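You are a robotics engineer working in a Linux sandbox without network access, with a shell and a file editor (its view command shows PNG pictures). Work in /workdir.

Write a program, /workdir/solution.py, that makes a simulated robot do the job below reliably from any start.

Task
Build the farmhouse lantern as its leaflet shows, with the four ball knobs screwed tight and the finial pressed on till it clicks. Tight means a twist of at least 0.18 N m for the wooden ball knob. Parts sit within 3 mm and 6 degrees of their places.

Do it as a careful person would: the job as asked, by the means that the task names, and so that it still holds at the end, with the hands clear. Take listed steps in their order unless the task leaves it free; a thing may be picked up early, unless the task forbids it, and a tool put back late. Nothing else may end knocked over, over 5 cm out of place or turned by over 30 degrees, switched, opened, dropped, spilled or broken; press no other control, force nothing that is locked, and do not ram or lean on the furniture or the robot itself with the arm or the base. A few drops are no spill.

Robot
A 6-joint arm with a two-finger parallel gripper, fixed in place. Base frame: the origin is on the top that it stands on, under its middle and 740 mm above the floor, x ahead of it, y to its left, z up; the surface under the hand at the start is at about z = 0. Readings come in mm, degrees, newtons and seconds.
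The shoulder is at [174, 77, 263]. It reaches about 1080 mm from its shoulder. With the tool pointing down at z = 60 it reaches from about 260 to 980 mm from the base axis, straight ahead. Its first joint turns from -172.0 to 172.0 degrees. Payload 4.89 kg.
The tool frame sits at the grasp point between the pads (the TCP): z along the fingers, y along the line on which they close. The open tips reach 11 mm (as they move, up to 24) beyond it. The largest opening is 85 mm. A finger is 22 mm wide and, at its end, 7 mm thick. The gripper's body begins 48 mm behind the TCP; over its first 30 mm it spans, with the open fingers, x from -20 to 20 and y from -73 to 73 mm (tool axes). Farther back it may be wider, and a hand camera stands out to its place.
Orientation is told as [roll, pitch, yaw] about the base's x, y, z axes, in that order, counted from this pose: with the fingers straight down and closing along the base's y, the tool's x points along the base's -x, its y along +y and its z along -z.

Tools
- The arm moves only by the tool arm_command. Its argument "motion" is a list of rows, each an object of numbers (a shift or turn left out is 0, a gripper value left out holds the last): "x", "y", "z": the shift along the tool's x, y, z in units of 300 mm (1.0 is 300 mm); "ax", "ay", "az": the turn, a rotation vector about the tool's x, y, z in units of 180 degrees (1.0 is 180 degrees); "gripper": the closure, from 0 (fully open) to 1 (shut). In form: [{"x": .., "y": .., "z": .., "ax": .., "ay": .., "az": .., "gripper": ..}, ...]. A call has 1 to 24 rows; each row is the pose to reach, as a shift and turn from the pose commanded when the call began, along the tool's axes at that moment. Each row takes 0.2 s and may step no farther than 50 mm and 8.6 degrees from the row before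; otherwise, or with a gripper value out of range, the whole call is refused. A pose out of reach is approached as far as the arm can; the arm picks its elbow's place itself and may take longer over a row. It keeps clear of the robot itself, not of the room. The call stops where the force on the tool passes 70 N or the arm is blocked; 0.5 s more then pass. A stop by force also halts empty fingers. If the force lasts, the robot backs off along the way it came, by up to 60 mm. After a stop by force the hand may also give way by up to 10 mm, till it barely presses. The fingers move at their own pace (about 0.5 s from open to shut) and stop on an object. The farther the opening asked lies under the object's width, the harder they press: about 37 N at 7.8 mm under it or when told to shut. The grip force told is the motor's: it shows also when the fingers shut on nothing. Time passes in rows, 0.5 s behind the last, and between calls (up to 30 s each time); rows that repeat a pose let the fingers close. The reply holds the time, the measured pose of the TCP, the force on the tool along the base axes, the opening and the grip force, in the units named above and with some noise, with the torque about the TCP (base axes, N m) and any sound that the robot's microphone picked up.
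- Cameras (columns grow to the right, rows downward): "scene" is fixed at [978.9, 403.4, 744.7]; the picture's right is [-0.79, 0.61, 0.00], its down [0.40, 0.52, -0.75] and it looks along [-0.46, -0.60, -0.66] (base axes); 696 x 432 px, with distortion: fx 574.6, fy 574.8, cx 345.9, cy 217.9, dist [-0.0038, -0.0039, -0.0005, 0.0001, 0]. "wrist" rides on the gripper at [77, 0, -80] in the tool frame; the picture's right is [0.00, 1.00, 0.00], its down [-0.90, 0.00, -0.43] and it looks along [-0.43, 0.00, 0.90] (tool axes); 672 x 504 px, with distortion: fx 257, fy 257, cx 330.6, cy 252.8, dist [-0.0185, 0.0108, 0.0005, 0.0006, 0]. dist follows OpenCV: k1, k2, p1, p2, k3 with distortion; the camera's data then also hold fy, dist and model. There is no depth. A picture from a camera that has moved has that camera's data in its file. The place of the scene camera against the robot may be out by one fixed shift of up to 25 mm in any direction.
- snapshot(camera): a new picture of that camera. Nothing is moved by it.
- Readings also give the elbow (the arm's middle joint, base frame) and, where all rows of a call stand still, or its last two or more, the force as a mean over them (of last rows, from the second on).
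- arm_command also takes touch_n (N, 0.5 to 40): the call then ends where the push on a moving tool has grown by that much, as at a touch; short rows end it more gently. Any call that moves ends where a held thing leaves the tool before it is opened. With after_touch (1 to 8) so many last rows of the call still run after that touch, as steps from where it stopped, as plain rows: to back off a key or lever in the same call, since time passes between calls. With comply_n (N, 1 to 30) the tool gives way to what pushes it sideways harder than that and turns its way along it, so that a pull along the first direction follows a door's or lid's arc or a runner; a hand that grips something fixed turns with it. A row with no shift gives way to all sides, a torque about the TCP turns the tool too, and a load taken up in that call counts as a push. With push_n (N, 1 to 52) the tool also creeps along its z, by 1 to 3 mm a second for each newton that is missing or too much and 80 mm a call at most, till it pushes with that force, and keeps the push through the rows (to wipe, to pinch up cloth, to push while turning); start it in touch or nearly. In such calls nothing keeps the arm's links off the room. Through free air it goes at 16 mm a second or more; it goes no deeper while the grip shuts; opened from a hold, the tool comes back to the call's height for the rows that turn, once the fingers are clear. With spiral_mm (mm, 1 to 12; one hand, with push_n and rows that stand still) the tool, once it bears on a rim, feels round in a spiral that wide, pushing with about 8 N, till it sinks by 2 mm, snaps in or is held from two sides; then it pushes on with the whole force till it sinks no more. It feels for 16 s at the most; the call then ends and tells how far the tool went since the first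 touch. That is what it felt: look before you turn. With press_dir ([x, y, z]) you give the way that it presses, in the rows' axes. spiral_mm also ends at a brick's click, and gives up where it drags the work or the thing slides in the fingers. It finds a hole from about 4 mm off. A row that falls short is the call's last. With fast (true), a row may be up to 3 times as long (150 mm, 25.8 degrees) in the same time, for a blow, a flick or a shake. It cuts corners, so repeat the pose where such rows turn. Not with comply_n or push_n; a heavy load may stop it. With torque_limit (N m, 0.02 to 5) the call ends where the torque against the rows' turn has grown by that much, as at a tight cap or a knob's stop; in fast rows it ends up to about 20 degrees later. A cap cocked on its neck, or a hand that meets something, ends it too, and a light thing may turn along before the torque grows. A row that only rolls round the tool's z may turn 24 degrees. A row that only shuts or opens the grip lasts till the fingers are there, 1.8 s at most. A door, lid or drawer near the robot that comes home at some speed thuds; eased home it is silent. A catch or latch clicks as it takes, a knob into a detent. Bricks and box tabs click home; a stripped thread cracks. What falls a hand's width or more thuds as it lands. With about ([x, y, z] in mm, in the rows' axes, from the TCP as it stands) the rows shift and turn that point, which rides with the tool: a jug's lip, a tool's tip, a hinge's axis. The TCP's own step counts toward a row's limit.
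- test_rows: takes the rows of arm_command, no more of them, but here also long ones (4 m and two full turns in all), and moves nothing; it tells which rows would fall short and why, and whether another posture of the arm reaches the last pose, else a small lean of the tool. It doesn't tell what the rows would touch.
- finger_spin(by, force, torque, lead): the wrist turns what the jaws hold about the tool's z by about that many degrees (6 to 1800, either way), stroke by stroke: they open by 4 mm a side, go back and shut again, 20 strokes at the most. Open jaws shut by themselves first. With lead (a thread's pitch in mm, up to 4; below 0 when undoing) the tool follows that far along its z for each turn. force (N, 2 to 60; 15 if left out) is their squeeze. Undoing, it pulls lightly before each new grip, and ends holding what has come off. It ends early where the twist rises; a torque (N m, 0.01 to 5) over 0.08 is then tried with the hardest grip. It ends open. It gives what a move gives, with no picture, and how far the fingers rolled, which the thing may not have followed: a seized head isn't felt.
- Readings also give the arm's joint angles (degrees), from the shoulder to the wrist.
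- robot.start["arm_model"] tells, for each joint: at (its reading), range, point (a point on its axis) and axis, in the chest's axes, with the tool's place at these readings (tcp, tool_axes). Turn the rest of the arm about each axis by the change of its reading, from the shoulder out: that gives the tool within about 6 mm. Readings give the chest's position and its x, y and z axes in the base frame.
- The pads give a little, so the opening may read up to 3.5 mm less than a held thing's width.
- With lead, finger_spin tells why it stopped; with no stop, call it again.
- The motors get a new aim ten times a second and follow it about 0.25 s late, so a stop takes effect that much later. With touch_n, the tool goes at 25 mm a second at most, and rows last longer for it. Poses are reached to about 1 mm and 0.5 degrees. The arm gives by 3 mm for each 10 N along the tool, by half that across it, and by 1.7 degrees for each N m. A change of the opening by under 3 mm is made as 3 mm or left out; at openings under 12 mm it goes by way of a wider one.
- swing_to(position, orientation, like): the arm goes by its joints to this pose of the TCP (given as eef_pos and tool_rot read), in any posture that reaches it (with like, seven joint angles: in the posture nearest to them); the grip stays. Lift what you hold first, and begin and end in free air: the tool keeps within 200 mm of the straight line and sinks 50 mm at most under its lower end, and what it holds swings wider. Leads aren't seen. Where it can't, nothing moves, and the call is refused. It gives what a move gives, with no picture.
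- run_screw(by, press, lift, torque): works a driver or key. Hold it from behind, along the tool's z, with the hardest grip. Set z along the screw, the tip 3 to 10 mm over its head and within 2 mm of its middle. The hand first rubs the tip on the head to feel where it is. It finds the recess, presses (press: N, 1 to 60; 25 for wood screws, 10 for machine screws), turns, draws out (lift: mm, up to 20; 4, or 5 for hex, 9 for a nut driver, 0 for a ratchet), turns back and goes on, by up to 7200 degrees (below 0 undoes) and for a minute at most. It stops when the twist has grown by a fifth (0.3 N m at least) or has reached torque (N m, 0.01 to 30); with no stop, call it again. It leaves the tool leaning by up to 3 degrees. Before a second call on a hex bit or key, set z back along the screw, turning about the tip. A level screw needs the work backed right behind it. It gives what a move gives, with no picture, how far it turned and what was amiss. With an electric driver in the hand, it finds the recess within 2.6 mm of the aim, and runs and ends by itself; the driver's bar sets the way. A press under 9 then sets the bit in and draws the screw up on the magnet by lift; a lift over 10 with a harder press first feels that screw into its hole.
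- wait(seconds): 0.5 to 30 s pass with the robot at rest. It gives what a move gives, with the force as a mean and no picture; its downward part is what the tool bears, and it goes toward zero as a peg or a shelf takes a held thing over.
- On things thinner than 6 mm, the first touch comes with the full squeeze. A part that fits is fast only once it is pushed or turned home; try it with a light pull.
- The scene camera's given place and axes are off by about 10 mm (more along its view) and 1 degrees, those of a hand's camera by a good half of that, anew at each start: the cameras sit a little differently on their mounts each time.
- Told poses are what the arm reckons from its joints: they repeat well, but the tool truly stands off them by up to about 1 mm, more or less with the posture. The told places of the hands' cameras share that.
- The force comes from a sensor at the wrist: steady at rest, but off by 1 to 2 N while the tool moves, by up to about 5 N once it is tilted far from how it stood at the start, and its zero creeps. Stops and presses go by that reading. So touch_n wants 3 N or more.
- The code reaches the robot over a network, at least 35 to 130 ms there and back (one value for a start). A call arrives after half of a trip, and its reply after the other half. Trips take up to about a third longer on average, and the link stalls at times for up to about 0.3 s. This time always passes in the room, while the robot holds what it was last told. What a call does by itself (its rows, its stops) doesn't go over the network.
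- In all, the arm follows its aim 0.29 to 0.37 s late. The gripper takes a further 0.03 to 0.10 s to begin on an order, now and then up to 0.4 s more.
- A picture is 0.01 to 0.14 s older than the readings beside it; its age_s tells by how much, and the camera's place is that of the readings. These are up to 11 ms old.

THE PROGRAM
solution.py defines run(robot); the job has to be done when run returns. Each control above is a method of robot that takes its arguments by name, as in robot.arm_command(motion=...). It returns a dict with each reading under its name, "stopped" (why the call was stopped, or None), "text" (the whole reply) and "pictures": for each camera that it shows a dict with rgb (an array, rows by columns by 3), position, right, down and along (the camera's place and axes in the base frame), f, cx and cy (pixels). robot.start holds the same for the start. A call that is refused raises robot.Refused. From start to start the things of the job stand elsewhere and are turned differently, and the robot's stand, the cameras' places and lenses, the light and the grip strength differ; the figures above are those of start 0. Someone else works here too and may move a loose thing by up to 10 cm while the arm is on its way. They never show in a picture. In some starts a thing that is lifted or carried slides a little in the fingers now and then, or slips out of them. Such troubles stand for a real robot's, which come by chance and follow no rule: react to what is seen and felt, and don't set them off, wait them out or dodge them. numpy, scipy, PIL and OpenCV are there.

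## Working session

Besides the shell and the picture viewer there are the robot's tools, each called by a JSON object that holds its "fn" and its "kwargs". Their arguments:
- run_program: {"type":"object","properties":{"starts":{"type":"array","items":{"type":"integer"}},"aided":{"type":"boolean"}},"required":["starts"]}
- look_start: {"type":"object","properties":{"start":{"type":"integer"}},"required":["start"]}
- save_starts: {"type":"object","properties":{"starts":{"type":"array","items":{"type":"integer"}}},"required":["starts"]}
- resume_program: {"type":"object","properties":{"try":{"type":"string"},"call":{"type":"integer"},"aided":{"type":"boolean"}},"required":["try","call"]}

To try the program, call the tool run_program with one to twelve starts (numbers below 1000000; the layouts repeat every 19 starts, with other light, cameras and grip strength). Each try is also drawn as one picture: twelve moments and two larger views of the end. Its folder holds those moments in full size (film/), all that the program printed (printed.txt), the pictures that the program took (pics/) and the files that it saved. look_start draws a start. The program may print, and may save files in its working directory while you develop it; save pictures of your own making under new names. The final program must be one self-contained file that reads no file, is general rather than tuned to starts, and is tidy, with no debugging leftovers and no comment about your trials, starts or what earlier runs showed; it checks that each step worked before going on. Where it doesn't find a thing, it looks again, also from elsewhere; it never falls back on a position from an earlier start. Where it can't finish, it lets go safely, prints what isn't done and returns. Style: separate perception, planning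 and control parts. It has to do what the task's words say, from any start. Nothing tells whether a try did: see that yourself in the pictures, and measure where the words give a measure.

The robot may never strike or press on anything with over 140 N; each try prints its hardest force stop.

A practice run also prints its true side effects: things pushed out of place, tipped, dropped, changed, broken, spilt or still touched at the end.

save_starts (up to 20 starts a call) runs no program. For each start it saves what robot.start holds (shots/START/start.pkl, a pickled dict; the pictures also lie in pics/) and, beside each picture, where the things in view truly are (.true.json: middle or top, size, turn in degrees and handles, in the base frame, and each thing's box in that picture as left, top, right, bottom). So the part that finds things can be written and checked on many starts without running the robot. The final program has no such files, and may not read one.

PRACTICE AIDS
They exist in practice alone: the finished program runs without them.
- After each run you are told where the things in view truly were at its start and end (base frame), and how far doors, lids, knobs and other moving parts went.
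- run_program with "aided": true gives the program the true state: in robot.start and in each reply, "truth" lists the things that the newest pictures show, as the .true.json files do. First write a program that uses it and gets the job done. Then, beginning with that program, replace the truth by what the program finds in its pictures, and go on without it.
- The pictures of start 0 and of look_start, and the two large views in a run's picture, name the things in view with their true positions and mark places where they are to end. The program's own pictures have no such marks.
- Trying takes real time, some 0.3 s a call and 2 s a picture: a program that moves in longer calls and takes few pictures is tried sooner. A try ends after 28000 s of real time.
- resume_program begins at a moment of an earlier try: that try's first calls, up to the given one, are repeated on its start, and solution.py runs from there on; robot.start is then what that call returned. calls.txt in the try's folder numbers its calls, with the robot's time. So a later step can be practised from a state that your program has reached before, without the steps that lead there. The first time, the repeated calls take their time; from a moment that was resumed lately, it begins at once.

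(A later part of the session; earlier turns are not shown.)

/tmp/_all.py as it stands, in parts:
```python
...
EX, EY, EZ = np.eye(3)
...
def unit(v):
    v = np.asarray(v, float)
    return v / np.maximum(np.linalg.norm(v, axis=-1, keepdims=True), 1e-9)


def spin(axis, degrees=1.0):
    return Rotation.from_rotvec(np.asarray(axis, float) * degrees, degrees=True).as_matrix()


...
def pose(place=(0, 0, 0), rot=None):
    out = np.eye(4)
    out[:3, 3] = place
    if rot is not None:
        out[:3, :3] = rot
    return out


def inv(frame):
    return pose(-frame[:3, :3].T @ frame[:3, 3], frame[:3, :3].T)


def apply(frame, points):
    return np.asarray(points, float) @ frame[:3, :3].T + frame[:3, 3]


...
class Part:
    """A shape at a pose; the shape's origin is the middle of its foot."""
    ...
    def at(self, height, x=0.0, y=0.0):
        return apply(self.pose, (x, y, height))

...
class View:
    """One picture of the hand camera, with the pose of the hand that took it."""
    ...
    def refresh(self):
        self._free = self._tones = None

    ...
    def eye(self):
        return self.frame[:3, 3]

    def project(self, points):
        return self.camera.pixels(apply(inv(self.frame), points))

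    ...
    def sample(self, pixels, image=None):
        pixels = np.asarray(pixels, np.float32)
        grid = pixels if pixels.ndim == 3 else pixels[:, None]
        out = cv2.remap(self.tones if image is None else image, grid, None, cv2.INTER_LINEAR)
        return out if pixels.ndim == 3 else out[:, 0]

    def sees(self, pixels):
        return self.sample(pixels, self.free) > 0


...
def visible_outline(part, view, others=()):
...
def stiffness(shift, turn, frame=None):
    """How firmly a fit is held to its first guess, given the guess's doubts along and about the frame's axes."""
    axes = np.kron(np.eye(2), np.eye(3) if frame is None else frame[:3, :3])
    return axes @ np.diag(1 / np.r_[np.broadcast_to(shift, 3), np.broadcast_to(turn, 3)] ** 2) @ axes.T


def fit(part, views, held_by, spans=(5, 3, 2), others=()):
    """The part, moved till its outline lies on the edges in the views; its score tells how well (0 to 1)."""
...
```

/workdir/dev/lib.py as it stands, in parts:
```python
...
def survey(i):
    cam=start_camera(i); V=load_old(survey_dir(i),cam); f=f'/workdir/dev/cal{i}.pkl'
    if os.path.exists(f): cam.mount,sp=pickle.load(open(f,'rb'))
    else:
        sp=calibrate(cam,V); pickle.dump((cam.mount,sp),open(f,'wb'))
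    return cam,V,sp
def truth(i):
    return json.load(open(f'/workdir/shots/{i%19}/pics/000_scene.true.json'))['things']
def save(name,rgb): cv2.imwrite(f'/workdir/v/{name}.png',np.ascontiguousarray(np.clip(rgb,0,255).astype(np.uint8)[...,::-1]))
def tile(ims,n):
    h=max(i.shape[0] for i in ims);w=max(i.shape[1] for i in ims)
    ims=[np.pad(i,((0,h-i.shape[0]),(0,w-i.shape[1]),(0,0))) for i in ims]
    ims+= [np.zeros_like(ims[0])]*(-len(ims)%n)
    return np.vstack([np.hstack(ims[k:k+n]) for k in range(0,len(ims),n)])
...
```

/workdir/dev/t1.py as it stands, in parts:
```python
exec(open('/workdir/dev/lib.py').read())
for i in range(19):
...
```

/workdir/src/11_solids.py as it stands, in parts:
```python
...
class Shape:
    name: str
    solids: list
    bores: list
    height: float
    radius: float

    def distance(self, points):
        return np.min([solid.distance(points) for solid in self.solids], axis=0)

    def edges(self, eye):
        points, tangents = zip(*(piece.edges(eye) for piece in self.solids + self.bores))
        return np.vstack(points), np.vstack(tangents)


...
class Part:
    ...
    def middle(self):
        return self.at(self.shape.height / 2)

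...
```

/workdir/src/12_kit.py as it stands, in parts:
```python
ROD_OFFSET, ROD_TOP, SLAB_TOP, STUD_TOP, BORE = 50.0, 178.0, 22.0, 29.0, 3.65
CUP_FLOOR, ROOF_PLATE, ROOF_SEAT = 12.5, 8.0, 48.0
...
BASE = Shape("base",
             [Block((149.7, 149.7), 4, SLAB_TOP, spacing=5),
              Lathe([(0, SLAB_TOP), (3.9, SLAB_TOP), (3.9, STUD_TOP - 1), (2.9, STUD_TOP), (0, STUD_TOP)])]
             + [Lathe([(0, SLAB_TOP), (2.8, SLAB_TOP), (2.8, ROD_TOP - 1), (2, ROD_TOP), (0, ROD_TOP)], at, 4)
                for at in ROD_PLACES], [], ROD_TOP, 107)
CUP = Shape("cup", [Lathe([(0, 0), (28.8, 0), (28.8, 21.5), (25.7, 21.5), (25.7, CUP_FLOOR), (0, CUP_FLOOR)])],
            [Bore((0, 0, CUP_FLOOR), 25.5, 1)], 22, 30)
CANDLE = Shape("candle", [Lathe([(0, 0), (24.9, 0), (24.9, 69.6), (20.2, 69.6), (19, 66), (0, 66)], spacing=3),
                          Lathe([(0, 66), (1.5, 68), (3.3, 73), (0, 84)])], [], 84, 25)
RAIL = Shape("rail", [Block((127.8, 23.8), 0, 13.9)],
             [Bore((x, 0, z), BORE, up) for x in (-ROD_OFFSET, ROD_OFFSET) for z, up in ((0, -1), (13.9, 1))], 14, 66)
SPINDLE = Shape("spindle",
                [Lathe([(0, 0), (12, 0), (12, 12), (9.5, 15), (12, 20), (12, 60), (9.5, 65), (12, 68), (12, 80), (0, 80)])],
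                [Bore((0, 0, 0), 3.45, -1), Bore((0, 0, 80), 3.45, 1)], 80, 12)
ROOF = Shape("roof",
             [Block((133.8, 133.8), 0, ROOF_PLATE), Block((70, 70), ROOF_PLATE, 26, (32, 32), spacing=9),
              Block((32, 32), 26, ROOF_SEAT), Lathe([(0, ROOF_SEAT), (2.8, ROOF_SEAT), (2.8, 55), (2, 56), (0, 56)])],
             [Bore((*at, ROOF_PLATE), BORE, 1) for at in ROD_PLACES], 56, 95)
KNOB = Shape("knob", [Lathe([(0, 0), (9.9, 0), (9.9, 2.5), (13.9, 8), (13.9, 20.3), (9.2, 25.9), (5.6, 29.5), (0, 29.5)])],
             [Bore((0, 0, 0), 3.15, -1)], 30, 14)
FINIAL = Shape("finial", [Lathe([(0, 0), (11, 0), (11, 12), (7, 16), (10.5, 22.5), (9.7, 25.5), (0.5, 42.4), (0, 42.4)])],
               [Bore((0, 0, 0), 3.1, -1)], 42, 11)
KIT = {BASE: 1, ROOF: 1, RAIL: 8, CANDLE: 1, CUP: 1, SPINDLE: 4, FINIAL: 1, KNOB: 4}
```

```bash
cd /workdir; cat > src/22_search.py <<'E'


class Chart:
    """The views laid flat on level planes over a region: what lies in such a plane is sharp there."""
    STEP = 1.5

    def __init__(self, views, low, high):
        self.views, self.low = views, np.array(low, float)
        x, y = (np.arange(a, b, self.STEP) for a, b in zip(low, high))
        self.grid = np.dstack(np.meshgrid(x, y))
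        self._edges, self._tones = {}, {}

    def cell(self, place):
        column, row = np.round((np.asarray(place)[..., :2] - self.low) / self.STEP).astype(int).T
        return np.clip(row, 0, len(self.grid) - 1), np.clip(column, 0, self.grid.shape[1] - 1)

    def layers(self, height):
        """For each view: the window of the chart that it sees steeply, its tones there and their weight."""
        for view in self.views:
            reach = 1.25 * (view.eye[2] - height)
            rows, columns = self.cell([view.eye[:2] - reach, view.eye[:2] + reach])
            window = np.s_[rows[0]:rows[1] + 1, columns[0]:columns[1] + 1]
            grid = self.grid[window]
            if min(grid.shape[:2]) > 8:
                points = np.dstack([grid, np.full(grid.shape[:2], height)])
                pixels = view.project(points)
                steepness = unit(view.eye - points)[..., 2]
                seen = cv2.erode(view.sample(pixels, view.free), np.ones((5, 5), np.uint8))
                yield window, view.sample(pixels), (seen * np.maximum(steepness - 0.62, 0) ** 1.5).astype(np.float32)

    def edges(self, height):
        """Edge strength and direction (as a doubled angle), averaged over the views."""
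        if height not in self._edges:
            total, weights = np.zeros(self.grid.shape[:2], np.complex64), np.full(self.grid.shape[:2], 0.02, np.float32)
            for window, tones, weight in self.layers(height):
                slope = (cv2.Sobel(tones, -1, 1, 0) + 1j * cv2.Sobel(tones, -1, 0, 1)) / 8
                doubled = (slope ** 2).sum(2)
                total[window] += weight * doubled / (abs(doubled) + 0.025 ** 2)
                weights[window] += weight
            self._edges[height] = total / weights
        return self._edges[height]

    def tones(self, height):
        """Tones averaged over the views; not a number where nothing was seen."""
        if height not in self._tones:
            total, weights = np.zeros((*self.grid.shape[:2], 3), np.float32), np.zeros((*self.grid.shape[:2], 1), np.float32)
            for window, tones, weight in self.layers(height):
                total[window] += weight[..., None] * tones
                weights[window] += weight[..., None]
            self._tones[height] = total / np.where(weights > 1e-3, weights, np.nan)
        return self._tones[height]
E
cat > dev/t2.py <<'E'
exec(open('/workdir/dev/lib.py').read())
i=int(sys.argv[1])
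cam,V,sp=survey(i)
t=time.time()
ch=Chart(V,(-130,-590),(1000,90))
E=ch.edges(14);E2=ch.edges(86);T=ch.tones(14);print(time.time()-t)
g=lambda E:np.dstack([np.clip(abs(E)*300,0,255)]*3)[::-1]
T=np.nan_to_num(T)
rgb=np.exp(np.dstack([T[...,0]+(2*T[...,1]+T[...,2])/3,T[...,0]+(T[...,2]-T[...,1])/3,T[...,0]-(T[...,1]+2*T[...,2])/3]))-12
save('a',tile([rgb[::-1],g(E),g(ch.edges(24)),g(E2)],2))
E
python dev/t2.py 12
```

```text
1.2413544654846191
```

View /workdir/v/a.png

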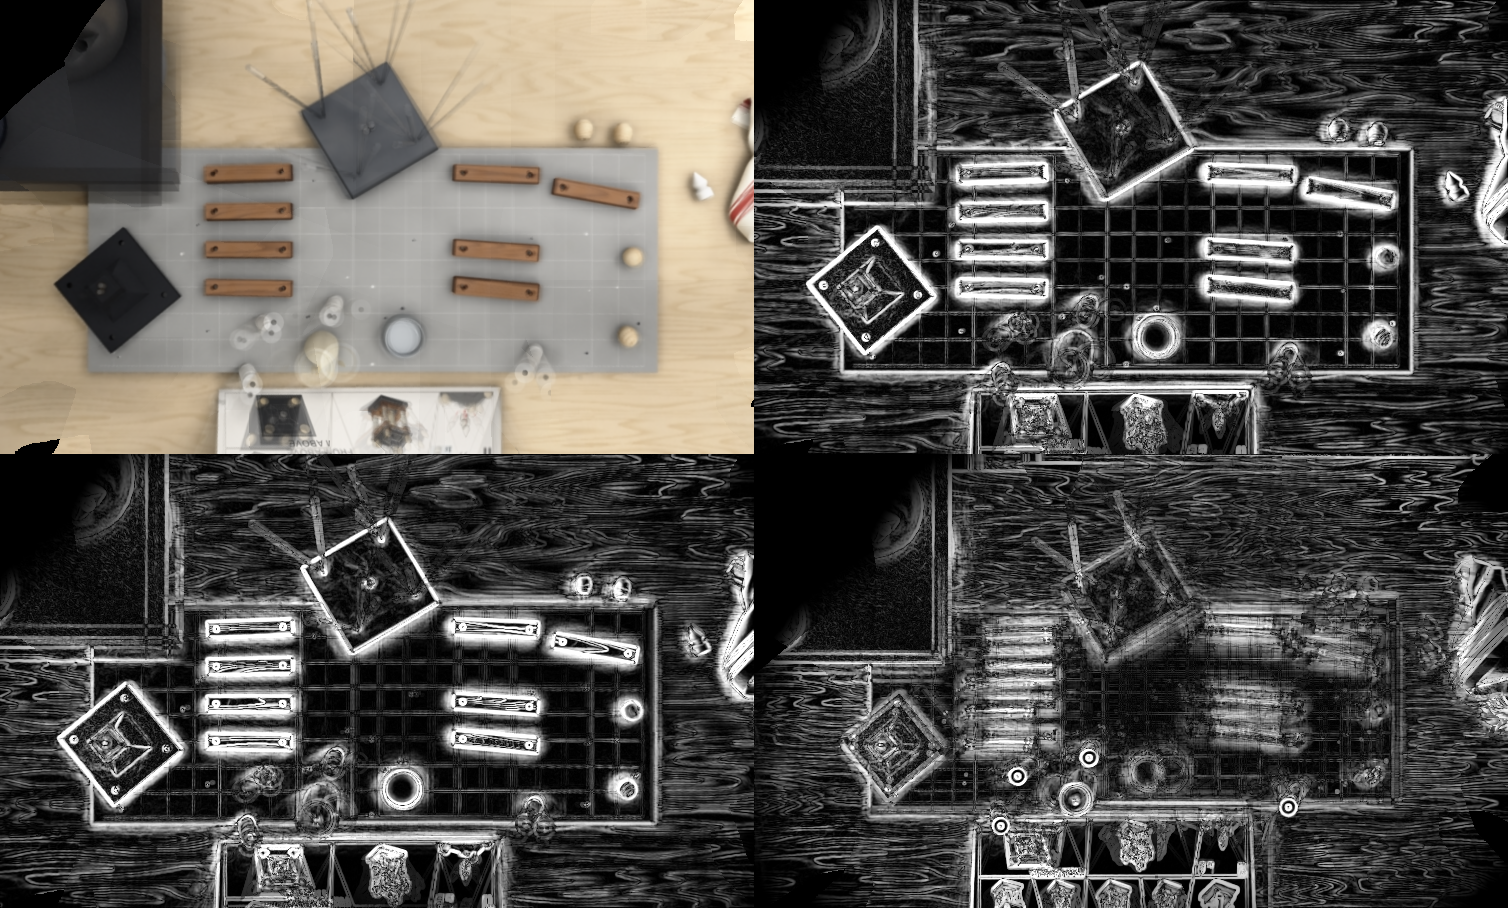

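```bash
cd /workdir; python - <<'E'
s=open('src/22_search.py').read()
s=s.replace("0.025 ** 2","0.045 ** 2")
s+='''

    def matches(self, rest, count):
        """The places where the chart looks most like a part that rests so: (likeness, part)."""
        best, which, choices = np.zeros(self.grid.shape[:2], np.float32), np.zeros(self.grid.shape[:2], int), []
        for floor in FLOORS:
            edges = self.edges(5.0 * round((floor + rest.mark) / 5.0))
            for yaw in rest.yaws:
                part = rest.part((0, 0), floor, yaw)
                stencil = self.stencil(part, floor + rest.mark)
                likeness = cv2.filter2D(edges.real, -1, stencil.real) + cv2.filter2D(edges.imag, -1, stencil.imag)
                which[likeness > best] = len(choices)
                best = np.maximum(best, likeness)
                choices.append((floor, yaw))
        best *= rest.shape.colour.likeness(self.tones(5.0 * round((FLOORS[1] + rest.mark) / 5.0)), rest.width / self.STEP)
        apart = int(rest.width / self.STEP) | 1
        rows, columns = np.nonzero((best == cv2.dilate(best, np.ones((apart, apart)))) & (best > 0.12))
        order = np.argsort(-best[rows, columns])[:count]
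        return [(best[cell], rest.part(self.grid[cell], *choices[which[cell]])) for cell in zip(rows[order], columns[order])]

    def stencil(self, part, height):
        """The part's outline near that height as seen from above, drawn the way edges() draws edges."""
        points, tangents = part.shape.edges(apply(inv(part.pose), (30.0, 20.0, 3000.0)))
        points, tangents = apply(part.pose, points), tangents @ part.pose[:3, :3].T
        keep = (abs(points[:, 2] - height) < 9) & (abs(tangents[:, 2]) < 0.7)
        half = int(abs(points[keep, :2]).max() / self.STEP) + 4
        stencil = np.zeros((2 * half + 1, 2 * half + 1), np.complex64)
        columns, rows = (np.round(points[keep, :2] / self.STEP).astype(int) + half).T
        np.add.at(stencil, (rows, columns), np.exp(2j * np.arctan2(tangents[keep, 0], -tangents[keep, 1])) / keep.sum())
        return ndimage.gaussian_filter(stencil, 0.7)
'''
open('src/22_search.py','w').write(s)
s=open('src/12_kit.py').read()
s+='''
FLOORS = (0.0, 9.0)


@dataclass(eq=False)
class Rest:
    """A way in which a shape can lie on a level floor."""
    shape: Shape
    roll: float               # about the shape's x axis, from upright
    lift: float               # of its middle over the floor
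    mark: float               # height of its plainest outline
    width: float              # of its narrow side, seen from above
    yaws: tuple = (0,)

    def part(self, place, floor, yaw):
        rot = spin(EZ, yaw) @ spin(EX, self.roll)
        return Part(self.shape, pose(np.array([*place, floor + self.lift]) - rot[:, 2] * self.shape.height / 2, rot))


RESTS = [Rest(BASE, 0, 89, SLAB_TOP, 150, range(0, 90, 3)),
         Rest(ROOF, 0, 28, ROOF_PLATE, 134, range(0, 90, 3)),
         Rest(RAIL, 0, 7, 14, 24, range(0, 180, 4)),
         Rest(RAIL, 90, 12, 24, 14, range(0, 180, 4)),
         Rest(CANDLE, 0, 42, 70, 50),
         Rest(CANDLE, 90, 25, 25, 50, range(0, 360, 12)),
         Rest(CUP, 0, 11, 21, 58),
         Rest(SPINDLE, 0, 40, 80, 24),
         Rest(SPINDLE, 90, 12, 12, 24, range(0, 180, 9)),
         Rest(FINIAL, 90, 11, 11, 22, range(0, 360, 15)),
         Rest(FINIAL, 0, 21, 12, 22),
         Rest(KNOB, 0, 15, 14, 28),
         Rest(KNOB, 90, 14, 14, 28, range(0, 360, 30))]
'''
open('src/12_kit.py','w').write(s)
E
cat > dev/t3.py <<'E'
exec(open('/workdir/dev/lib.py').read())
names={'slate lantern base':(BASE,22),'candle cup':(CUP,13),'flameless candle':(CANDLE,66),'lantern rail':(RAIL,14),'white spindle':(SPINDLE,80),'lantern roof':(ROOF,8)}
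out={}
for i in range(19):
    cam,V,sp=survey(i)
    ch=Chart(V,(-130,-590),(1000,90))
    T=ch.tones(10).reshape(-1,3);T=T[np.isfinite(T[:,0])]
    w=T[:,1]+T[:,2]
    g=T[(w<np.percentile(w,40))];g=g[g[:,0]>np.median(g[:,0])-.15];m=np.median(g,0)
    tab=np.median(T[w>np.percentile(w,70)],0)
    row=[m,tab-m]
    for n,(s,z) in names.items():
        L=[]
        for t in truth(i):
            if t['name']==n:
                zz=5*round((9+z)/5); r,c=ch.cell(t['centre']);k=int({BASE:40,ROOF:30,RAIL:5,CUP:12,CANDLE:12,SPINDLE:6}[s])
                L.append(np.nanmean(ch.tones(zz)[r-k:r+k+1,c-k:c+k+1],(0,1))-m)
        row.append(np.median(L,0))
    print(i,*row)
E
python dev/t3.py
```

```text
0 [ 5.16 -0.03  0.04] [-0.    0.1   0.17] [-0.52 -0.02 -0.04] [ 0.07 -0.02 -0.03] [0.26 0.03 0.08] [-0.41  0.28  0.29] [ 0.23  0.01 -0.01] [-1.43 -0.01 -0.06]
1 [ 5.06 -0.05 -0.01] [0.02 0.1  0.16] [-0.49 -0.03 -0.05] [ 0.12 -0.02 -0.03] [0.33 0.04 0.09] [-0.38  0.28  0.27] [0.25 0.01 0.  ] [-1.48 -0.02 -0.07]
2 [5.07 0.03 0.05] [0.04 0.1  0.16] [-0.51 -0.02 -0.05] [ 0.14 -0.03 -0.03] [0.3  0.02 0.09] [-0.4   0.28  0.28] [ 0.3  -0.01 -0.01] [-1.51 -0.01 -0.06]
3 [5.17 0.   0.03] [0.04 0.1  0.17] [-0.51 -0.02 -0.05] [ 0.13 -0.02 -0.03] [0.24 0.03 0.08] [-0.43  0.28  0.28] [ 0.25 -0.   -0.01] [-1.43 -0.01 -0.06]
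4 [ 5.02 -0.01  0.03] [0.07 0.1  0.17] [-0.48 -0.03 -0.05] [ 0.16 -0.02 -0.03] [0.25 0.04 0.1 ] [-0.39  0.28  0.28] [0.29 0.01 0.  ] [-1.46 -0.02 -0.07]
5 [5.11 0.08 0.08] [0.04 0.1  0.17] [-0.5  -0.03 -0.05] [ 0.13 -0.02 -0.03] [0.29 0.02 0.09] [-0.37  0.28  0.28] [ 0.28 -0.02 -0.01] [-1.54 -0.01 -0.06]
6 [ 5.07 -0.02 -0.01] [0.01 0.1  0.17] [-0.5  -0.02 -0.05] [ 0.11 -0.02 -0.03] [0.29 0.03 0.09] [-0.4   0.28  0.28] [ 0.25  0.   -0.  ] [-1.41 -0.02 -0.07]
7 [5.03 0.   0.04] [0.03 0.1  0.17] [-0.56 -0.02 -0.05] [ 0.13 -0.02 -0.04] [0.32 0.02 0.07] [-0.42  0.28  0.28] [ 0.26 -0.   -0.01] [-1.46 -0.01 -0.07]
8 [5.08 0.01 0.04] [0.02 0.1  0.16] [-0.54 -0.02 -0.05] [ 0.11 -0.02 -0.03] [0.25 0.03 0.09] [-0.42  0.28  0.28] [ 0.24 -0.   -0.01] [-1.52 -0.01 -0.07]
9 [5.11 0.04 0.06] [0.05 0.1  0.17] [-0.53 -0.02 -0.05] [ 0.11 -0.03 -0.03] [0.27 0.03 0.1 ] [-0.4   0.28  0.29] [ 0.3  -0.01 -0.01] [-1.56 -0.01 -0.06]
10 [5.06 0.02 0.03] [0.06 0.1  0.17] [-0.51 -0.02 -0.05] [ 0.16 -0.02 -0.03] [0.25 0.03 0.09] [-0.42  0.28  0.28] [ 0.3  -0.   -0.01] [-1.44 -0.01 -0.07]
11 [5.07 0.01 0.04] [0.04 0.1  0.16] [-0.52 -0.03 -0.05] [ 0.14 -0.02 -0.03] [0.28 0.03 0.09] [-0.41  0.28  0.28] [ 0.24  0.   -0.  ] [-1.45 -0.01 -0.06]
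12 [5.17 0.01 0.02] [0.02 0.1  0.16] [-0.53 -0.02 -0.05] [ 0.13 -0.02 -0.03] [0.28 0.02 0.08] [-0.4   0.28  0.27] [ 0.24 -0.   -0.  ] [-1.44 -0.02 -0.07]
13 [5.19 0.   0.02] [0.05 0.1  0.16] [-0.53 -0.03 -0.05] [ 0.12 -0.02 -0.03] [0.25 0.03 0.09] [-0.4   0.28  0.27] [ 0.26  0.   -0.  ] [-1.47 -0.02 -0.07]
14 [5.05 0.02 0.03] [0.09 0.1  0.16] [-0.5  -0.03 -0.05] [ 0.19 -0.03 -0.03] [0.28 0.03 0.09] [-0.41  0.28  0.29] [ 0.3  0.  -0. ] [-1.54 -0.01 -0.06]
15 [5.12 0.04 0.05] [-0.01  0.1   0.17] [-0.57 -0.02 -0.05] [ 0.14 -0.03 -0.03] [0.24 0.03 0.1 ] [-0.42  0.28  0.29] [ 0.29 -0.01 -0.01] [-1.46 -0.01 -0.06]
16 [ 5.11 -0.03  0.01] [0.09 0.1  0.17] [-0.49 -0.03 -0.05] [ 0.13 -0.02 -0.03] [0.28 0.04 0.1 ] [-0.38  0.28  0.28] [ 0.3   0.01 -0.  ] [-1.41 -0.02 -0.07]
17 [ 5.3  -0.    0.03] [-0.01  0.1   0.16] [-0.52 -0.02 -0.05] [ 0.1  -0.02 -0.03] [0.23 0.02 0.04] [-0.42  0.27  0.27] [ 0.21  0.   -0.02] [-1.47 -0.01 -0.06]
18 [ 5.2  -0.    0.01] [0.03 0.1  0.17] [-0.5  -0.02 -0.05] [ 0.14 -0.02 -0.03] [0.23 0.03 0.09] [-0.38  0.28  0.28] [ 0.24  0.   -0.  ] [-1.46 -0.01 -0.07]
```

```bash
cd /workdir; python - <<'E'
s=open('src/11_solids.py').read()
s=s.replace('''    height: float
    radius: float

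    def distance(self, points):
        return np.min''','''    height: float
    radius: float
    tone: tuple               # as View.tones gives it

    def resembles(self, tones):
        return np.nan_to_num(np.exp(-0.5 * (((tones - self.tone) / (0.35, 0.07, 0.07)) ** 2).sum(-1)))

    def distance(self, points):
        return np.min''')
open('src/11_solids.py','w').write(s)
s=open('src/12_kit.py').read()
s=s.replace("[], ROD_TOP, 107)","[], ROD_TOP, 107, (-0.5, -0.02, -0.05))")
s=s.replace("1)], 22, 30)","1)], 22, 30, (0.1, -0.02, -0.03))")
s=s.replace("[], 84, 25)","[], 84, 25, (0.25, 0.03, 0.09))")
s=s.replace("(13.9, 1))], 14, 66)","(13.9, 1))],\n             14, 66, (-0.4, 0.27, 0.27))")
s=s.replace("], 80, 12)","], 80, 12, (0.25, 0.0, 0.0))")
s=s.replace("], 56, 95)","], 56, 95, (-1.4, -0.02, -0.06))")
s=s.replace("], 30, 14)","], 30, 14, (0.1, 0.1, 0.17))")
s=s.replace("], 42, 11)","], 42, 11, (0.25, 0.0, 0.0))")
open('src/12_kit.py','w').write(s)
s=open('src/22_search.py').read()
s=s.replace('''        best *= rest.shape.colour.likeness(self.tones(5.0 * round((FLOORS[1] + rest.mark) / 5.0)), rest.width / self.STEP)
''','''        tones = np.nan_to_num(self.tones(5.0 * round((FLOORS[1] + rest.mark) / 5.0)), nan=9.0)
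        best *= rest.shape.resembles(cv2.blur(tones, (int(0.5 * rest.width / self.STEP) | 1,) * 2))
''')
s+='''

def balance_colours(camera, views, low, high):
    """Takes the grey mat as the measure of all colours."""
    tones = Chart(views, low, high).tones(FLOORS[1]).reshape(-1, 3)
    tones = tones[np.isfinite(tones[:, 0])]
    warmth = tones[:, 1] + tones[:, 2]
    greys = tones[warmth < np.percentile(warmth, 40)]
    light, red, yellow = np.median(greys[greys[:, 0] > np.median(greys[:, 0]) - 0.15], axis=0)
    camera.cast = camera.cast + np.float32(light + np.array([2 * red + yellow, yellow - red, -red - 2 * yellow]) / 3)
    for view in views:
        view.refresh()


def best_views(part, views, count=5):
    """The views that show the part largest."""
    corners = part.middle + 0.6 * part.shape.radius * np.array([EX, -EX, EY, -EY, 0 * EZ])
    showing = [view for view in views if view.sees(view.project(corners)).sum() >= 4]
    return sorted(showing, key=lambda view: np.linalg.norm(view.eye - part.middle))[:count]


def colour_match(part, views, others=()):
    """How well the colour inside the part's outline suits its shape (0 to 1)."""
    tones = []
    for view in views:
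        points = visible_outline(part, view, others)[0]
        if len(points) >= 6:
            points = (points + points[np.arange(len(points)) * 7 % len(points)]) / 2
            pixels = view.project(points[part.distance(points) < 0.5])
            if len(pixels):
                tones.append(view.sample(pixels)[view.sees(pixels)])
    return float(part.shape.resembles(np.median(np.vstack(tones), axis=0))) if tones else 0.0


def overlaps(first, second):
    return bool(min(first.distance(second.middle[None])[0] - min(second.shape.radius, 12),
                    second.distance(first.middle[None])[0] - min(first.shape.radius, 12)) < -5
                or np.linalg.norm((first.middle - second.middle)[:2]) < 15)


def find_parts(views, low, high, wanted, known=()):
    """Searches a region for so many parts of each wanted shape, apart from the known ones."""
    chart, candidates = Chart(views, low, high), []
    for rest in RESTS:
        for likeness, guess in chart.matches(rest, wanted[rest.shape] + 3) if wanted.get(rest.shape) else ():
            if not any(overlaps(guess, other) for other in known):
                near = best_views(guess, views)
                part = fit(guess, near, stiffness(5.0, (5.0, 5.0, 8.0)), (6, 4, 2, 2), known)
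                part.score *= colour_match(part, near, known) ** 0.25
                part.dbg = (likeness, rest.roll, colour_match(part, near, known))
                candidates.append(part)
    found = []
    for part in sorted(candidates, key=lambda candidate: -candidate.score):
        if (part.score > 0.3 and sum(other.shape is part.shape for other in found) < wanted[part.shape]
                and not any(overlaps(part, other) for other in found)):
            found.append(part)
    return found, candidates
'''
open('src/22_search.py','w').write(s)
E
cat > dev/t4.py <<'E'
exec(open('/workdir/dev/lib.py').read())
names={'slate lantern base':BASE,'candle cup':CUP,'flameless candle':CANDLE,'lantern rail':RAIL,'white spindle':SPINDLE,'lantern roof':ROOF}
lo,hi=(-150,-600),(1020,110)
for i in map(int,sys.argv[1:]):
    cam,V,sp=survey(i)
    t0=time.time()
    balance_colours(cam,V,lo,hi)
    F,C=find_parts(V,lo,hi,KIT)
    print('==',i,len(F),'%.1fs'%(time.time()-t0),{s.name:KIT[s]-sum(p.shape is s for p in F) for s in KIT if KIT[s]!=sum(p.shape is s for p in F)})
    errs=[]
    for t in truth(i):
        s=names.get(t['name'])
        if s is None: continue
        d=min((p.middle-t['centre'] for p in F if p.shape is s),key=np.linalg.norm,default=np.full(3,99.))
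        errs.append(d)
        if np.linalg.norm(d)>3: print('  off',s.name,t['centre'],t['tilt'],d)
    print('  err mean',np.mean(errs,0),'sd',np.std(errs,0),'minscore',{s.name:round(min([p.score for p in F if p.shape is s],default=0),2) for s in KIT})
    for p in F:
        if p.shape in(KNOB,FINIAL): print('    ',p.shape.name,p.middle.round(0),p.axis,'%.2f'%p.score,np.array(p.dbg))
    rej=[p for p in C if not any(np.linalg.norm((p.middle-q.middle)[:2])<20 and p.shape is q.shape for q in F)]
    print('  best false',[(p.shape.name,p.middle.round(0).tolist(),round(p.score,2)) for p in sorted(rej,key=lambda p:-p.score)[:3]])
E
python dev/t4.py 12 0 15
```

```text
== 12 21 24.9s {}
  err mean [-0.85 -0.8  -0.12] sd [0.43 0.36 0.26] minscore {'base': 0.81, 'roof': 0.79, 'rail': 0.86, 'candle': 0.71, 'cup': 0.75, 'spindle': 0.67, 'finial': 0.73, 'knob': 0.43}
     finial [ 922. -187.   10.] [-0.41  0.91 -0.  ] 0.73 [ 0.5  90.    0.97]
     knob [ 809. -412.   24.] [-0.01  0.05  1.  ] 0.65 [0.67 0.   0.94]
     knob [ 817. -295.   23.] [-0.09  0.06  0.99] 0.64 [0.51 0.   0.87]
     knob [ 744. -104.   14.] [-0.01  1.   -0.03] 0.61 [ 0.27 90.    0.95]
     knob [ 803. -109.   15.] [ 0.03 -0.12  0.99] 0.43 [0.29 0.   0.87]
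  best false [('rail', [214.0, -285.0, 16.0], 0.52), ('rail', [275.0, -169.0, 15.0], 0.51), ('spindle', [487.0, -506.0, 12.0], 0.46)]
== 0 21 24.6s {}
  err mean [-0.01 -0.51 -0.37] sd [0.36 0.26 0.26] minscore {'base': 0.81, 'roof': 0.77, 'rail': 0.78, 'candle': 0.73, 'cup': 0.77, 'spindle': 0.69, 'finial': 0.8, 'knob': 0.57}
     finial [ 837. -396.   21.] [-0.34 -0.94  0.01] 0.80 [ 0.54 90.    0.95]
     knob [ 731. -424.   23.] [-0.01  0.05  1.  ] 0.64 [0.63 0.   0.82]
     knob [ 613. -209.   22.] [ 0.02 -0.05  1.  ] 0.60 [0.56 0.   0.87]
     knob [ 858. -440.   24.] [-0.02 -0.    1.  ] 0.60 [0.42 0.   0.93]
     knob [ 745. -214.   23.] [-0.    0.01  1.  ] 0.57 [0.62 0.   0.9 ]
  best false [('rail', [609.0, -324.0, 16.0], 0.5), ('spindle', [498.0, -490.0, 10.0], 0.46), ('finial', [991.0, -180.0, 18.0], 0.46)]
== 15 20 23.5s {'knob': 1}
  off base [431.0, -89.0, 94.0] 4 [ 0.24 -1.36 -2.75]
  err mean [ 0.43 -0.73 -1.04] sd [0.75 0.56 0.71] minscore {'base': 0.57, 'roof': 0.66, 'rail': 0.7, 'candle': 0.64, 'cup': 0.6, 'spindle': 0.57, 'finial': 0.7, 'knob': 0.5}
     finial [ 847. -424.   20.] [-0.67  0.74 -0.01] 0.70 [ 0.62 90.    1.  ]
     knob [ 734. -353.   23.] [-0.01  0.08  1.  ] 0.62 [0.65 0.   0.94]
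     knob [ 835. -203.   22.] [-0.15 -0.01  0.99] 0.53 [0.57 0.   0.9 ]
     knob [ 732. -213.   22.] [0.01 0.06 1.  ] 0.50 [0.51 0.   0.84]
  best false [('rail', [220.0, -289.0, 15.0], 0.47), ('rail', [218.0, -346.0, 14.0], 0.46), ('rail', [657.0, -350.0, 17.0], 0.45)]
```

```bash
cd /workdir; export OMP_NUM_THREADS=1 OPENBLAS_NUM_THREADS=1; (python dev/t4.py 1 2 3 4 5 6 7 8 > /tmp/a.txt &  python dev/t4.py 9 10 11 13 14 16 17 18 > /tmp/b.txt; wait); cat /tmp/a.txt /tmp/b.txt | grep -v "knob .* 2[2-5]\.\] \[.* 0\.9[0-9]\]\|knob .* 2[2-5]\.\] \[.* 1\.  \]" | cut -c1-200
```

```text
== 1 21 25.3s {}
  off rail [762.0, -121.0, 15.0] 7 [ 0.91  0.33 -4.73]
  err mean [ 0.7  -0.08 -0.32] sd [0.3  0.36 1.22] minscore {'base': 0.74, 'roof': 0.72, 'rail': 0.6, 'candle': 0.66, 'cup': 0.68, 'spindle': 0.59, 'finial': 0.62, 'knob': 0.4}
     finial [ 900. -156.   11.] [-0.63  0.78 -0.01] 0.62 [ 0.46 90.    0.91]
     knob [605. -55.  15.] [-0.1   0.06  0.99] 0.41 [0.29 0.   0.99]
     knob [ 734. -502.    8.] [-0.15 -0.03  0.99] 0.40 [0.31 0.   0.87]
  best false [('rail', [215.0, -284.0, 15.0], 0.5), ('finial', [990.0, -179.0, 19.0], 0.45), ('rail', [211.0, -171.0, 15.0], 0.44)]
== 2 21 24.9s {}
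  err mean [ 0.12 -0.75 -0.6 ] sd [0.32 0.27 0.66] minscore {'base': 0.67, 'roof': 0.65, 'rail': 0.76, 'candle': 0.63, 'cup': 0.59, 'spindle': 0.56, 'finial': 0.56, 'knob': 0.39}
     finial [ 852. -181.   20.] [1.   0.07 0.02] 0.56 [ 0.47 90.    0.99]
  best false [('rail', [215.0, -342.0, 14.0], 0.44), ('rail', [284.0, -285.0, 15.0], 0.43), ('rail', [584.0, -339.0, 17.0], 0.41)]
== 3 21 25.6s {}
  err mean [-0.18 -0.56 -0.48] sd [0.26 0.35 0.39] minscore {'base': 0.77, 'roof': 0.77, 'rail': 0.78, 'candle': 0.68, 'cup': 0.73, 'spindle': 0.6, 'finial': 0.67, 'knob': 0.57}
     finial [ 778. -499.   10.] [-1. -0. -0.] 0.67 [ 0.57 90.    0.99]
  best false [('rail', [314.0, -115.0, 5.0], 0.48), ('finial', [990.0, -179.0, 18.0], 0.46), ('rail', [212.0, -341.0, 16.0], 0.45)]
== 4 21 25.9s {}
  err mean [ 0.18 -0.37 -0.14] sd [0.33 0.35 0.26] minscore {'base': 0.81, 'roof': 0.77, 'rail': 0.83, 'candle': 0.71, 'cup': 0.76, 'spindle': 0.69, 'finial': 0.67, 'knob': 0.48}
     finial [ 908. -246.   11.] [-0.69 -0.72  0.02] 0.67 [ 0.51 90.    0.96]
     knob [577. -62.  15.] [-0.01 -0.01  1.  ] 0.51 [0.29 0.   0.99]
     knob [681. -16.  14.] [ 0.02 -0.02  1.  ] 0.49 [0.32 0.   0.92]
     knob [ 892. -277.   16.] [0.12 0.08 0.99] 0.48 [0.31 0.   0.99]
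  best false [('finial', [991.0, -181.0, 18.0], 0.5), ('rail', [132.0, -328.0, 16.0], 0.48), ('rail', [237.0, -220.0, 16.0], 0.47)]
== 5 21 25.0s {}
  err mean [ 0.19 -0.5  -0.81] sd [0.24 0.35 0.4 ] minscore {'base': 0.77, 'roof': 0.76, 'rail': 0.77, 'candle': 0.7, 'cup': 0.68, 'spindle': 0.61, 'finial': 0.73, 'knob': 0.42}
     finial [ 829. -417.   21.] [-0.92 -0.39  0.05] 0.73 [ 0.56 90.    1.  ]
     knob [ 858. -313.   20.] [-0.12 -0.01  0.99] 0.42 [0.35 0.   0.99]
  best false [('rail', [215.0, -284.0, 14.0], 0.49), ('rail', [289.0, -226.0, 14.0], 0.47), ('rail', [216.0, -228.0, 14.0], 0.47)]
== 6 21 23.5s {}
  err mean [ 0.3   0.3  -0.39] sd [0.17 0.38 0.36] minscore {'base': 0.82, 'roof': 0.8, 'rail': 0.87, 'candle': 0.68, 'cup': 0.75, 'spindle': 0.7, 'finial': 0.67, 'knob': 0.55}
     finial [ 930. -167.   11.] [ 0.59 -0.8   0.01] 0.67 [ 0.44 90.    0.95]
  best false [('rail', [633.0, -337.0, 15.0], 0.51), ('spindle', [651.0, -505.0, 10.0], 0.48), ('rail', [722.0, -73.0, 8.0], 0.45)]
== 7 21 20.2s {}
  err mean [ 0.31 -0.23 -0.98] sd [0.36 0.17 0.3 ] minscore {'base': 0.79, 'roof': 0.76, 'rail': 0.86, 'candle': 0.7, 'cup': 0.74, 'spindle': 0.64, 'finial': 0.76, 'knob': 0.49}
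     finial [ 754. -337.   20.] [-0.61 -0.79  0.04] 0.76 [ 0.52 90.    1.  ]
     knob [563.   7.  14.] [-0.03  0.01  1.  ] 0.49 [0.31 0.   0.9 ]
  best false [('rail', [280.0, -281.0, 15.0], 0.51), ('rail', [283.0, -227.0, 15.0], 0.5), ('rail', [213.0, -341.0, 15.0], 0.48)]
== 8 21 21.9s {}
  off base [434.0, -116.0, 95.0] 4 [-0.14 -2.97 -2.55]
  err mean [-0.42 -0.56 -0.28] sd [0.17 0.64 0.67] minscore {'base': 0.56, 'roof': 0.76, 'rail': 0.83, 'candle': 0.72, 'cup': 0.74, 'spindle': 0.6, 'finial': 0.84, 'knob': 0.46}
     finial [ 756. -265.   20.] [-0.97 -0.26  0.03] 0.84 [ 0.59 90.    0.97]
  best false [('spindle', [537.0, -502.0, 13.0], 0.49), ('rail', [280.0, -342.0, 15.0], 0.48), ('rail', [285.0, -285.0, 16.0], 0.47)]
== 9 21 24.0s {}
  err mean [ 0.77 -0.07 -1.08] sd [0.51 0.57 0.48] minscore {'base': 0.72, 'roof': 0.7, 'rail': 0.79, 'candle': 0.66, 'cup': 0.67, 'spindle': 0.62, 'finial': 0.76, 'knob': 0.43}
     finial [ 747. -352.   19.] [-0.81  0.59  0.  ] 0.76 [ 0.52 90.    0.97]
     knob [582. -77.  15.] [ 0.01 -0.04  1.  ] 0.43 [0.23 0.   1.  ]
  best false [('rail', [287.0, -284.0, 15.0], 0.44), ('finial', [991.0, -180.0, 18.0], 0.44), ('rail', [285.0, -227.0, 14.0], 0.43)]
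== 10 21 24.9s {}
  err mean [-0.57 -0.51  0.88] sd [0.19 0.44 0.28] minscore {'base': 0.74, 'roof': 0.7, 'rail': 0.78, 'candle': 0.65, 'cup': 0.66, 'spindle': 0.58, 'finial': 0.76, 'knob': 0.35}
     finial [ 737. -261.   21.] [ 0.96 -0.28  0.03] 0.76 [ 0.55 90.    0.97]
     knob [608. -72.  16.] [-0.09 -0.05  1.  ] 0.39 [0.21 0.   1.  ]
     knob [702. -40.   9.] [-0.99  0.08  0.06] 0.35 [ 0.27 90.    0.96]
  best false [('rail', [618.0, -396.0, 17.0], 0.45), ('rail', [287.0, -226.0, 16.0], 0.45), ('finial', [990.0, -180.0, 18.0], 0.44)]
== 11 21 25.5s {}
  err mean [ 0.23 -1.11 -0.93] sd [0.45 0.4  0.44] minscore {'base': 0.76, 'roof': 0.77, 'rail': 0.78, 'candle': 0.7, 'cup': 0.7, 'spindle': 0.63, 'finial': 0.69, 'knob': 0.48}
     finial [ 690. -440.   20.] [-0.27 -0.96  0.01] 0.69 [ 0.61 90.    0.98]
     knob [ 761. -489.   13.] [ 0.08 -1.   -0.01] 0.54 [ 0.29 90.    0.86]
     knob [ 794. -188.   21.] [-0.05  0.    1.  ] 0.54 [0.41 0.   0.87]
     knob [ 580. -107.   18.] [-0.05  0.01  1.  ] 0.48 [0.31 0.   0.98]
  best false [('rail', [158.0, -466.0, 16.0], 0.54), ('finial', [100.0, -535.0, 13.0], 0.52), ('rail', [162.0, -284.0, 15.0], 0.5)]
== 13 21 25.8s {}
  err mean [-0.71 -0.49 -0.08] sd [0.18 0.39 0.35] minscore {'base': 0.76, 'roof': 0.74, 'rail': 0.82, 'candle': 0.7, 'cup': 0.71, 'spindle': 0.64, 'finial': 0.75, 'knob': 0.45}
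     finial [ 710. -458.   20.] [-0.56  0.83  0.02] 0.75 [ 0.55 90.    0.97]
     knob [578. -14.  15.] [-0.11  0.06  0.99] 0.45 [0.25 0.   0.94]
  best false [('rail', [214.0, -284.0, 15.0], 0.49), ('rail', [580.0, -338.0, 17.0], 0.48), ('finial', [989.0, -180.0, 17.0], 0.47)]
== 14 21 24.1s {}
  off roof [-46.0, -379.0, 37.0] 0 [-1.71 -1.94 -1.7 ]
  err mean [-0.14 -1.5  -0.99] sd [0.73 0.28 0.55] minscore {'base': 0.73, 'roof': 0.74, 'rail': 0.78, 'candle': 0.69, 'cup': 0.69, 'spindle': 0.6, 'finial': 0.79, 'knob': 0.41}
     finial [ 683. -296.   19.] [-0.93  0.35  0.02] 0.79 [ 0.54 90.    1.  ]
     knob [528.   4.  14.] [-0.08  0.03  1.  ] 0.43 [0.28 0.   0.97]
     knob [ 823. -216.   17.] [-0.02 -0.01  1.  ] 0.41 [0.28 0.   0.99]
  best false [('rail', [160.0, -229.0, 15.0], 0.46), ('spindle', [457.0, -504.0, 14.0], 0.45), ('rail', [162.0, -342.0, 15.0], 0.45)]
== 16 21 24.1s {}
  err mean [-0.37  0.14  0.04] sd [0.15 0.18 0.42] minscore {'base': 0.77, 'roof': 0.72, 'rail': 0.71, 'candle': 0.68, 'cup': 0.7, 'spindle': 0.65, 'finial': 0.75, 'knob': 0.43}
     finial [ 794. -409.   20.] [0.99 0.11 0.03] 0.75 [ 0.56 90.    0.98]
     knob [ 675. -497.   15.] [-0.07 -1.    0.  ] 0.50 [ 0.3  90.    0.95]
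     knob [597. -30.  15.] [-0.07  0.04  1.  ] 0.43 [0.3  0.   0.95]
  best false [('rail', [213.0, -341.0, 10.0], 0.49), ('rail', [286.0, -284.0, 16.0], 0.47), ('spindle', [509.0, -503.0, 13.0], 0.47)]
== 17 21 20.1s {}
  off rail [305.0, -429.0, 16.0] 0 [1.05 2.1  2.37]
  err mean [0.1  1.41 1.63] sd [0.69 0.34 0.61] minscore {'base': 0.68, 'roof': 0.67, 'rail': 0.75, 'candle': 0.57, 'cup': 0.57, 'spindle': 0.44, 'finial': 0.7, 'knob': 0.34}
     finial [ 746. -395.   23.] [-0.41  0.91  0.01] 0.70 [ 0.54 90.    0.98]
     knob [ 815. -423.   26.] [ 0.01 -0.01  1.  ] 0.51 [0.45 0.   0.83]
     knob [760. -32.  18.] [-0.08 -0.08  0.99] 0.38 [0.19 0.   0.95]
     knob [ 931. -377.   16.] [ 0.02 -0.01  1.  ] 0.34 [0.22 0.   0.85]
  best false [('rail', [265.0, -282.0, 16.0], 0.45), ('rail', [341.0, -407.0, 17.0], 0.43), ('spindle', [544.0, -508.0, 13.0], 0.42)]
== 18 21 21.4s {}
  err mean [-0.13  0.11 -0.46] sd [0.21 0.33 0.27] minscore {'base': 0.84, 'roof': 0.81, 'rail': 0.83, 'candle': 0.71, 'cup': 0.77, 'spindle': 0.67, 'finial': 0.79, 'knob': 0.4}
     finial [ 836. -325.   20.] [-0.08 -1.    0.02] 0.79 [ 0.58 90.    1.  ]
     knob [ 883. -164.    6.] [-0.02  0.07  1.  ] 0.40 [0.18 0.   0.81]
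  best false [('rail', [283.0, -226.0, 15.0], 0.51), ('rail', [279.0, -341.0, 16.0], 0.5), ('rail', [285.0, -284.0, 16.0], 0.47)]
```

```bash
cd /workdir
python - <<'E'
exec(open('/workdir/dev/lib.py').read())
for i in (0,3,7):
    s=pickle.load(open(f'/workdir/shots/{i}/start.pkl','rb'))
    print(s['arm_model'],s['joint angles'],s['eef_pos'],s['chest position'],s['elbow'])
print(s.keys())
E
```

```text
{'at': [-55.82, -9.18, 0.0, 126.61, 117.48, 90.03, -55.79], 'range': [[-170.0, 170.0], [-95.0, 112.0], [0.0, 0.0], [2.0, 164.0], [-66.0, 273.0], [-170.0, 170.0], [-175.0, 175.0]], 'point': [[60.0, 0.0, 0.0], [174.2, 77.5, 0.0], [174.2, 77.5, 0.0], [27.7, 60.0, 419.6], [223.2, -227.8, 239.0], [328.2, -156.4, 239.0], [384.4, -239.3, 139.1]], 'axis': [[0.0, 0.0, 1.0], [0.8272, 0.5618, 0.0], [0.0, 0.0, 0.0], [0.8272, 0.5618, 0.0], [-0.8272, -0.5618, 0.0], [-0.5618, 0.8272, -0.0009], [0.0, -0.001, -1.0]], 'slides': [False, False, False, False, False, False, False], 'tcp': [384.4, -239.4, -2.9], 'tool_axes': [[-1.0, 0.0004, 0.0], [0.0004, 1.0, -0.001], [0.0, -0.001, -1.0]]} [-55.8, -9.2, 0.0, 126.6, 117.5, 90.0, -55.8] [384.4, -239.6, 260.0] [-0.0, -0.1, 263.1] [27.9, 60.1, 683.1]
{'at': [-17.01, 4.55, 0.0, 106.21, 110.75, 89.99, -17.05], 'range': [[-170.0, 170.0], [-95.0, 112.0], [0.0, 0.0], [2.0, 164.0], [-66.0, 273.0], [-170.0, 170.0], [-175.0, 175.0]], 'point': [[60.0, 0.0, 0.0], [100.4, 132.0, 0.0], [100.4, 132.0, 0.0], [94.3, -3.2, 423.7], [444.8, -110.4, 284.7], [482.0, 11.0, 284.7], [577.6, -18.2, 184.7]], 'axis': [[0.0, 0.0, 1.0], [0.2926, 0.9562, 0.0], [0.0, 0.0, 0.0], [0.2926, 0.9562, 0.0], [-0.2926, -0.9562, 0.0], [-0.9562, 0.2926, 0.0001], [-0.0001, 0.0003, -1.0]], 'slides': [False, False, False, False, False, False, False], 'tcp': [577.6, -18.2, 42.7], 'tool_axes':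 [[-1.0, -0.0006, 0.0001], [-0.0006, 1.0, 0.0003], [-0.0001, 0.0003, -1.0]]} [-17.0, 4.6, 0.0, 106.2, 110.8, 90.0, -17.0] [576.4, -17.6, 305.8] [-1.0, 0.1, 262.9] [93.0, -2.9, 686.9]
{'at': [-63.03, -1.67, 0.0, 106.55, 104.99, 90.05, -63.01], 'range': [[-170.0, 170.0], [-95.0, 112.0], [0.0, 0.0], [2.0, 164.0], [-66.0, 273.0], [-170.0, 170.0], [-175.0, 175.0]], 'point': [[60.0, 0.0, 0.0], [183.0, 62.6, 0.0], [183.0, 62.6, 0.0], [60.6, 14.2, 424.9], [232.4, -323.4, 324.2], [345.6, -265.8, 324.2], [391.0, -355.1, 224.4]], 'axis': [[0.0, 0.0, 1.0], [0.8912, 0.4535, 0.0], [0.0, 0.0, 0.0], [0.8912, 0.4535, 0.0], [-0.8912, -0.4535, 0.0], [-0.4535, 0.8912, -0.0018], [0.0001, -0.002, -1.0]], 'slides': [False, False, False, False, False, False, False], 'tcp': [391.0, -355.4, 82.3], 'tool_axes': [[-1.0, 0.0003, -0.0001], [0.0003, 1.0, -0.002], [0.0001, -0.002, -1.0]]} [-63.0, -1.7, 0.0, 106.6, 105.0, 90.0, -63.0] [391.0, -355.2, 345.4] [-0.1, -0.0, 263.2] [61.0, 13.8, 688.1]
dict_keys(['stopped', 'text', 'clock', 'eef_pos', 'tool_rot', 'force', 'moment', 'opening', 'finger_force', 'joint angles', 'elbow', 'chest position', 'chest axes', 'pictures', 'arm_model'])
```

```bash
cd /workdir; cat > dev/t5.py <<'E'
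exec(open('/workdir/dev/lib.py').read())
ims=[]
for i in (0,3,7,11):
    cam,V,sp=survey(i)
    ch=Chart(V,(-150,-330),(260,60))
    best=[]
    for z in range(20,100,5):
        E=ch.edges(z)
        gx=E.real[ch.cell((0,-190))[0]:ch.cell((0,-60))[0]].mean(0); gy=-E.real[:,ch.cell((20,0))[1]:ch.cell((100,0))[1]].mean(1)
        a=np.argmax(gx*(ch.grid[0,:,0]>60));b=np.argmax(gy*(ch.grid[:,0,1]>-260)*(ch.grid[:,0,1]<-150))
        best.append((z,round(float(gx[a]),2),float(ch.grid[0,a,0]),round(float(gy[b]),2),float(ch.grid[b,0,1])))
    print(i,best)
    ims+= [V[12].rgb,V[8].rgb]
save('a',cv2.resize(tile(ims,4),None,fx=.6,fy=.6,interpolation=cv2.INTER_AREA))
E
python dev/t5.py
```

```text
0 [(20, 0.43, 115.5, 0.61, -217.5), (25, 0.42, 118.5, 0.47, -219.0), (30, 0.44, 123.0, 0.35, -204.0), (35, 0.45, 126.0, 0.35, -205.5), (40, 0.48, 130.5, 0.38, -208.5), (45, 0.65, 135.0, 0.41, -210.0), (50, 0.7, 138.0, 0.43, -211.5), (55, 0.75, 139.5, 0.63, -211.5), (60, 0.69, 147.0, 0.74, -213.0), (65, 0.87, 148.5, 0.81, -214.5), (70, 0.87, 151.5, 0.82, -217.5), (75, 0.61, 157.5, 0.8, -219.0), (80, 0.56, 160.5, 0.69, -220.5), (85, 0.53, 163.5, 0.62, -223.5), (90, 0.53, 166.5, 0.55, -211.5), (95, 0.53, 171.0, 0.65, -213.0)]
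3 [(20, 0.47, 114.0, 0.75, -217.5), (25, 0.49, 117.0, 0.74, -220.5), (30, 0.51, 121.5, 0.71, -222.0), (35, 0.52, 126.0, 0.61, -223.5), (40, 0.53, 129.0, 0.49, -226.5), (45, 0.55, 133.5, 0.45, -208.5), (50, 0.72, 138.0, 0.51, -208.5), (55, 0.77, 141.0, 0.61, -210.0), (60, 0.77, 142.5, 0.77, -213.0), (65, 0.84, 148.5, 0.79, -214.5), (70, 0.84, 151.5, 0.81, -217.5), (75, 0.65, 154.5, 0.79, -219.0), (80, 0.6, 159.0, 0.77, -222.0), (85, 0.59, 163.5, 0.68, -225.0), (90, 0.6, 168.0, 0.53, -226.5), (95, 0.62, 171.0, 0.74, -213.0)]
7 [(20, 0.41, 117.0, 0.73, -217.5), (25, 0.42, 121.5, 0.68, -219.0), (30, 0.44, 124.5, 0.61, -222.0), (35, 0.45, 127.5, 0.56, -223.5), (40, 0.46, 130.5, 0.44, -225.0), (45, 0.62, 136.5, 0.4, -225.0), (50, 0.72, 139.5, 0.57, -208.5), (55, 0.78, 141.0, 0.64, -211.5), (60, 0.74, 147.0, 0.77, -213.0), (65, 0.86, 150.0, 0.8, -214.5), (70, 0.82, 151.5, 0.82, -217.5), (75, 0.6, 157.5, 0.81, -219.0), (80, 0.53, 159.0, 0.74, -222.0), (85, 0.53, 163.5, 0.64, -223.5), (90, 0.53, 166.5, 0.66, -211.5), (95, 0.55, 171.0, 0.77, -213.0)]
11 [(20, 0.62, 187.5, 0.71, -219.0), (25, 0.51, 190.5, 0.7, -220.5), (30, 0.47, 193.5, 0.65, -222.0), (35, 0.44, 126.0, 0.55, -225.0), (40, 0.45, 130.5, 0.48, -226.5), (45, 0.46, 135.0, 0.5, -210.0), (50, 0.65, 139.5, 0.53, -211.5), (55, 0.73, 141.0, 0.77, -211.5), (60, 0.77, 144.0, 0.82, -213.0), (65, 0.85, 150.0, 0.87, -216.0), (70, 0.82, 153.0, 0.86, -217.5), (75, 0.58, 157.5, 0.85, -220.5), (80, 0.55, 162.0, 0.82, -222.0), (85, 0.58, 165.0, 0.79, -225.0), (90, 0.61, 168.0, 0.72, -211.5), (95, 0.66, 171.0, 0.77, -214.5)]
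```

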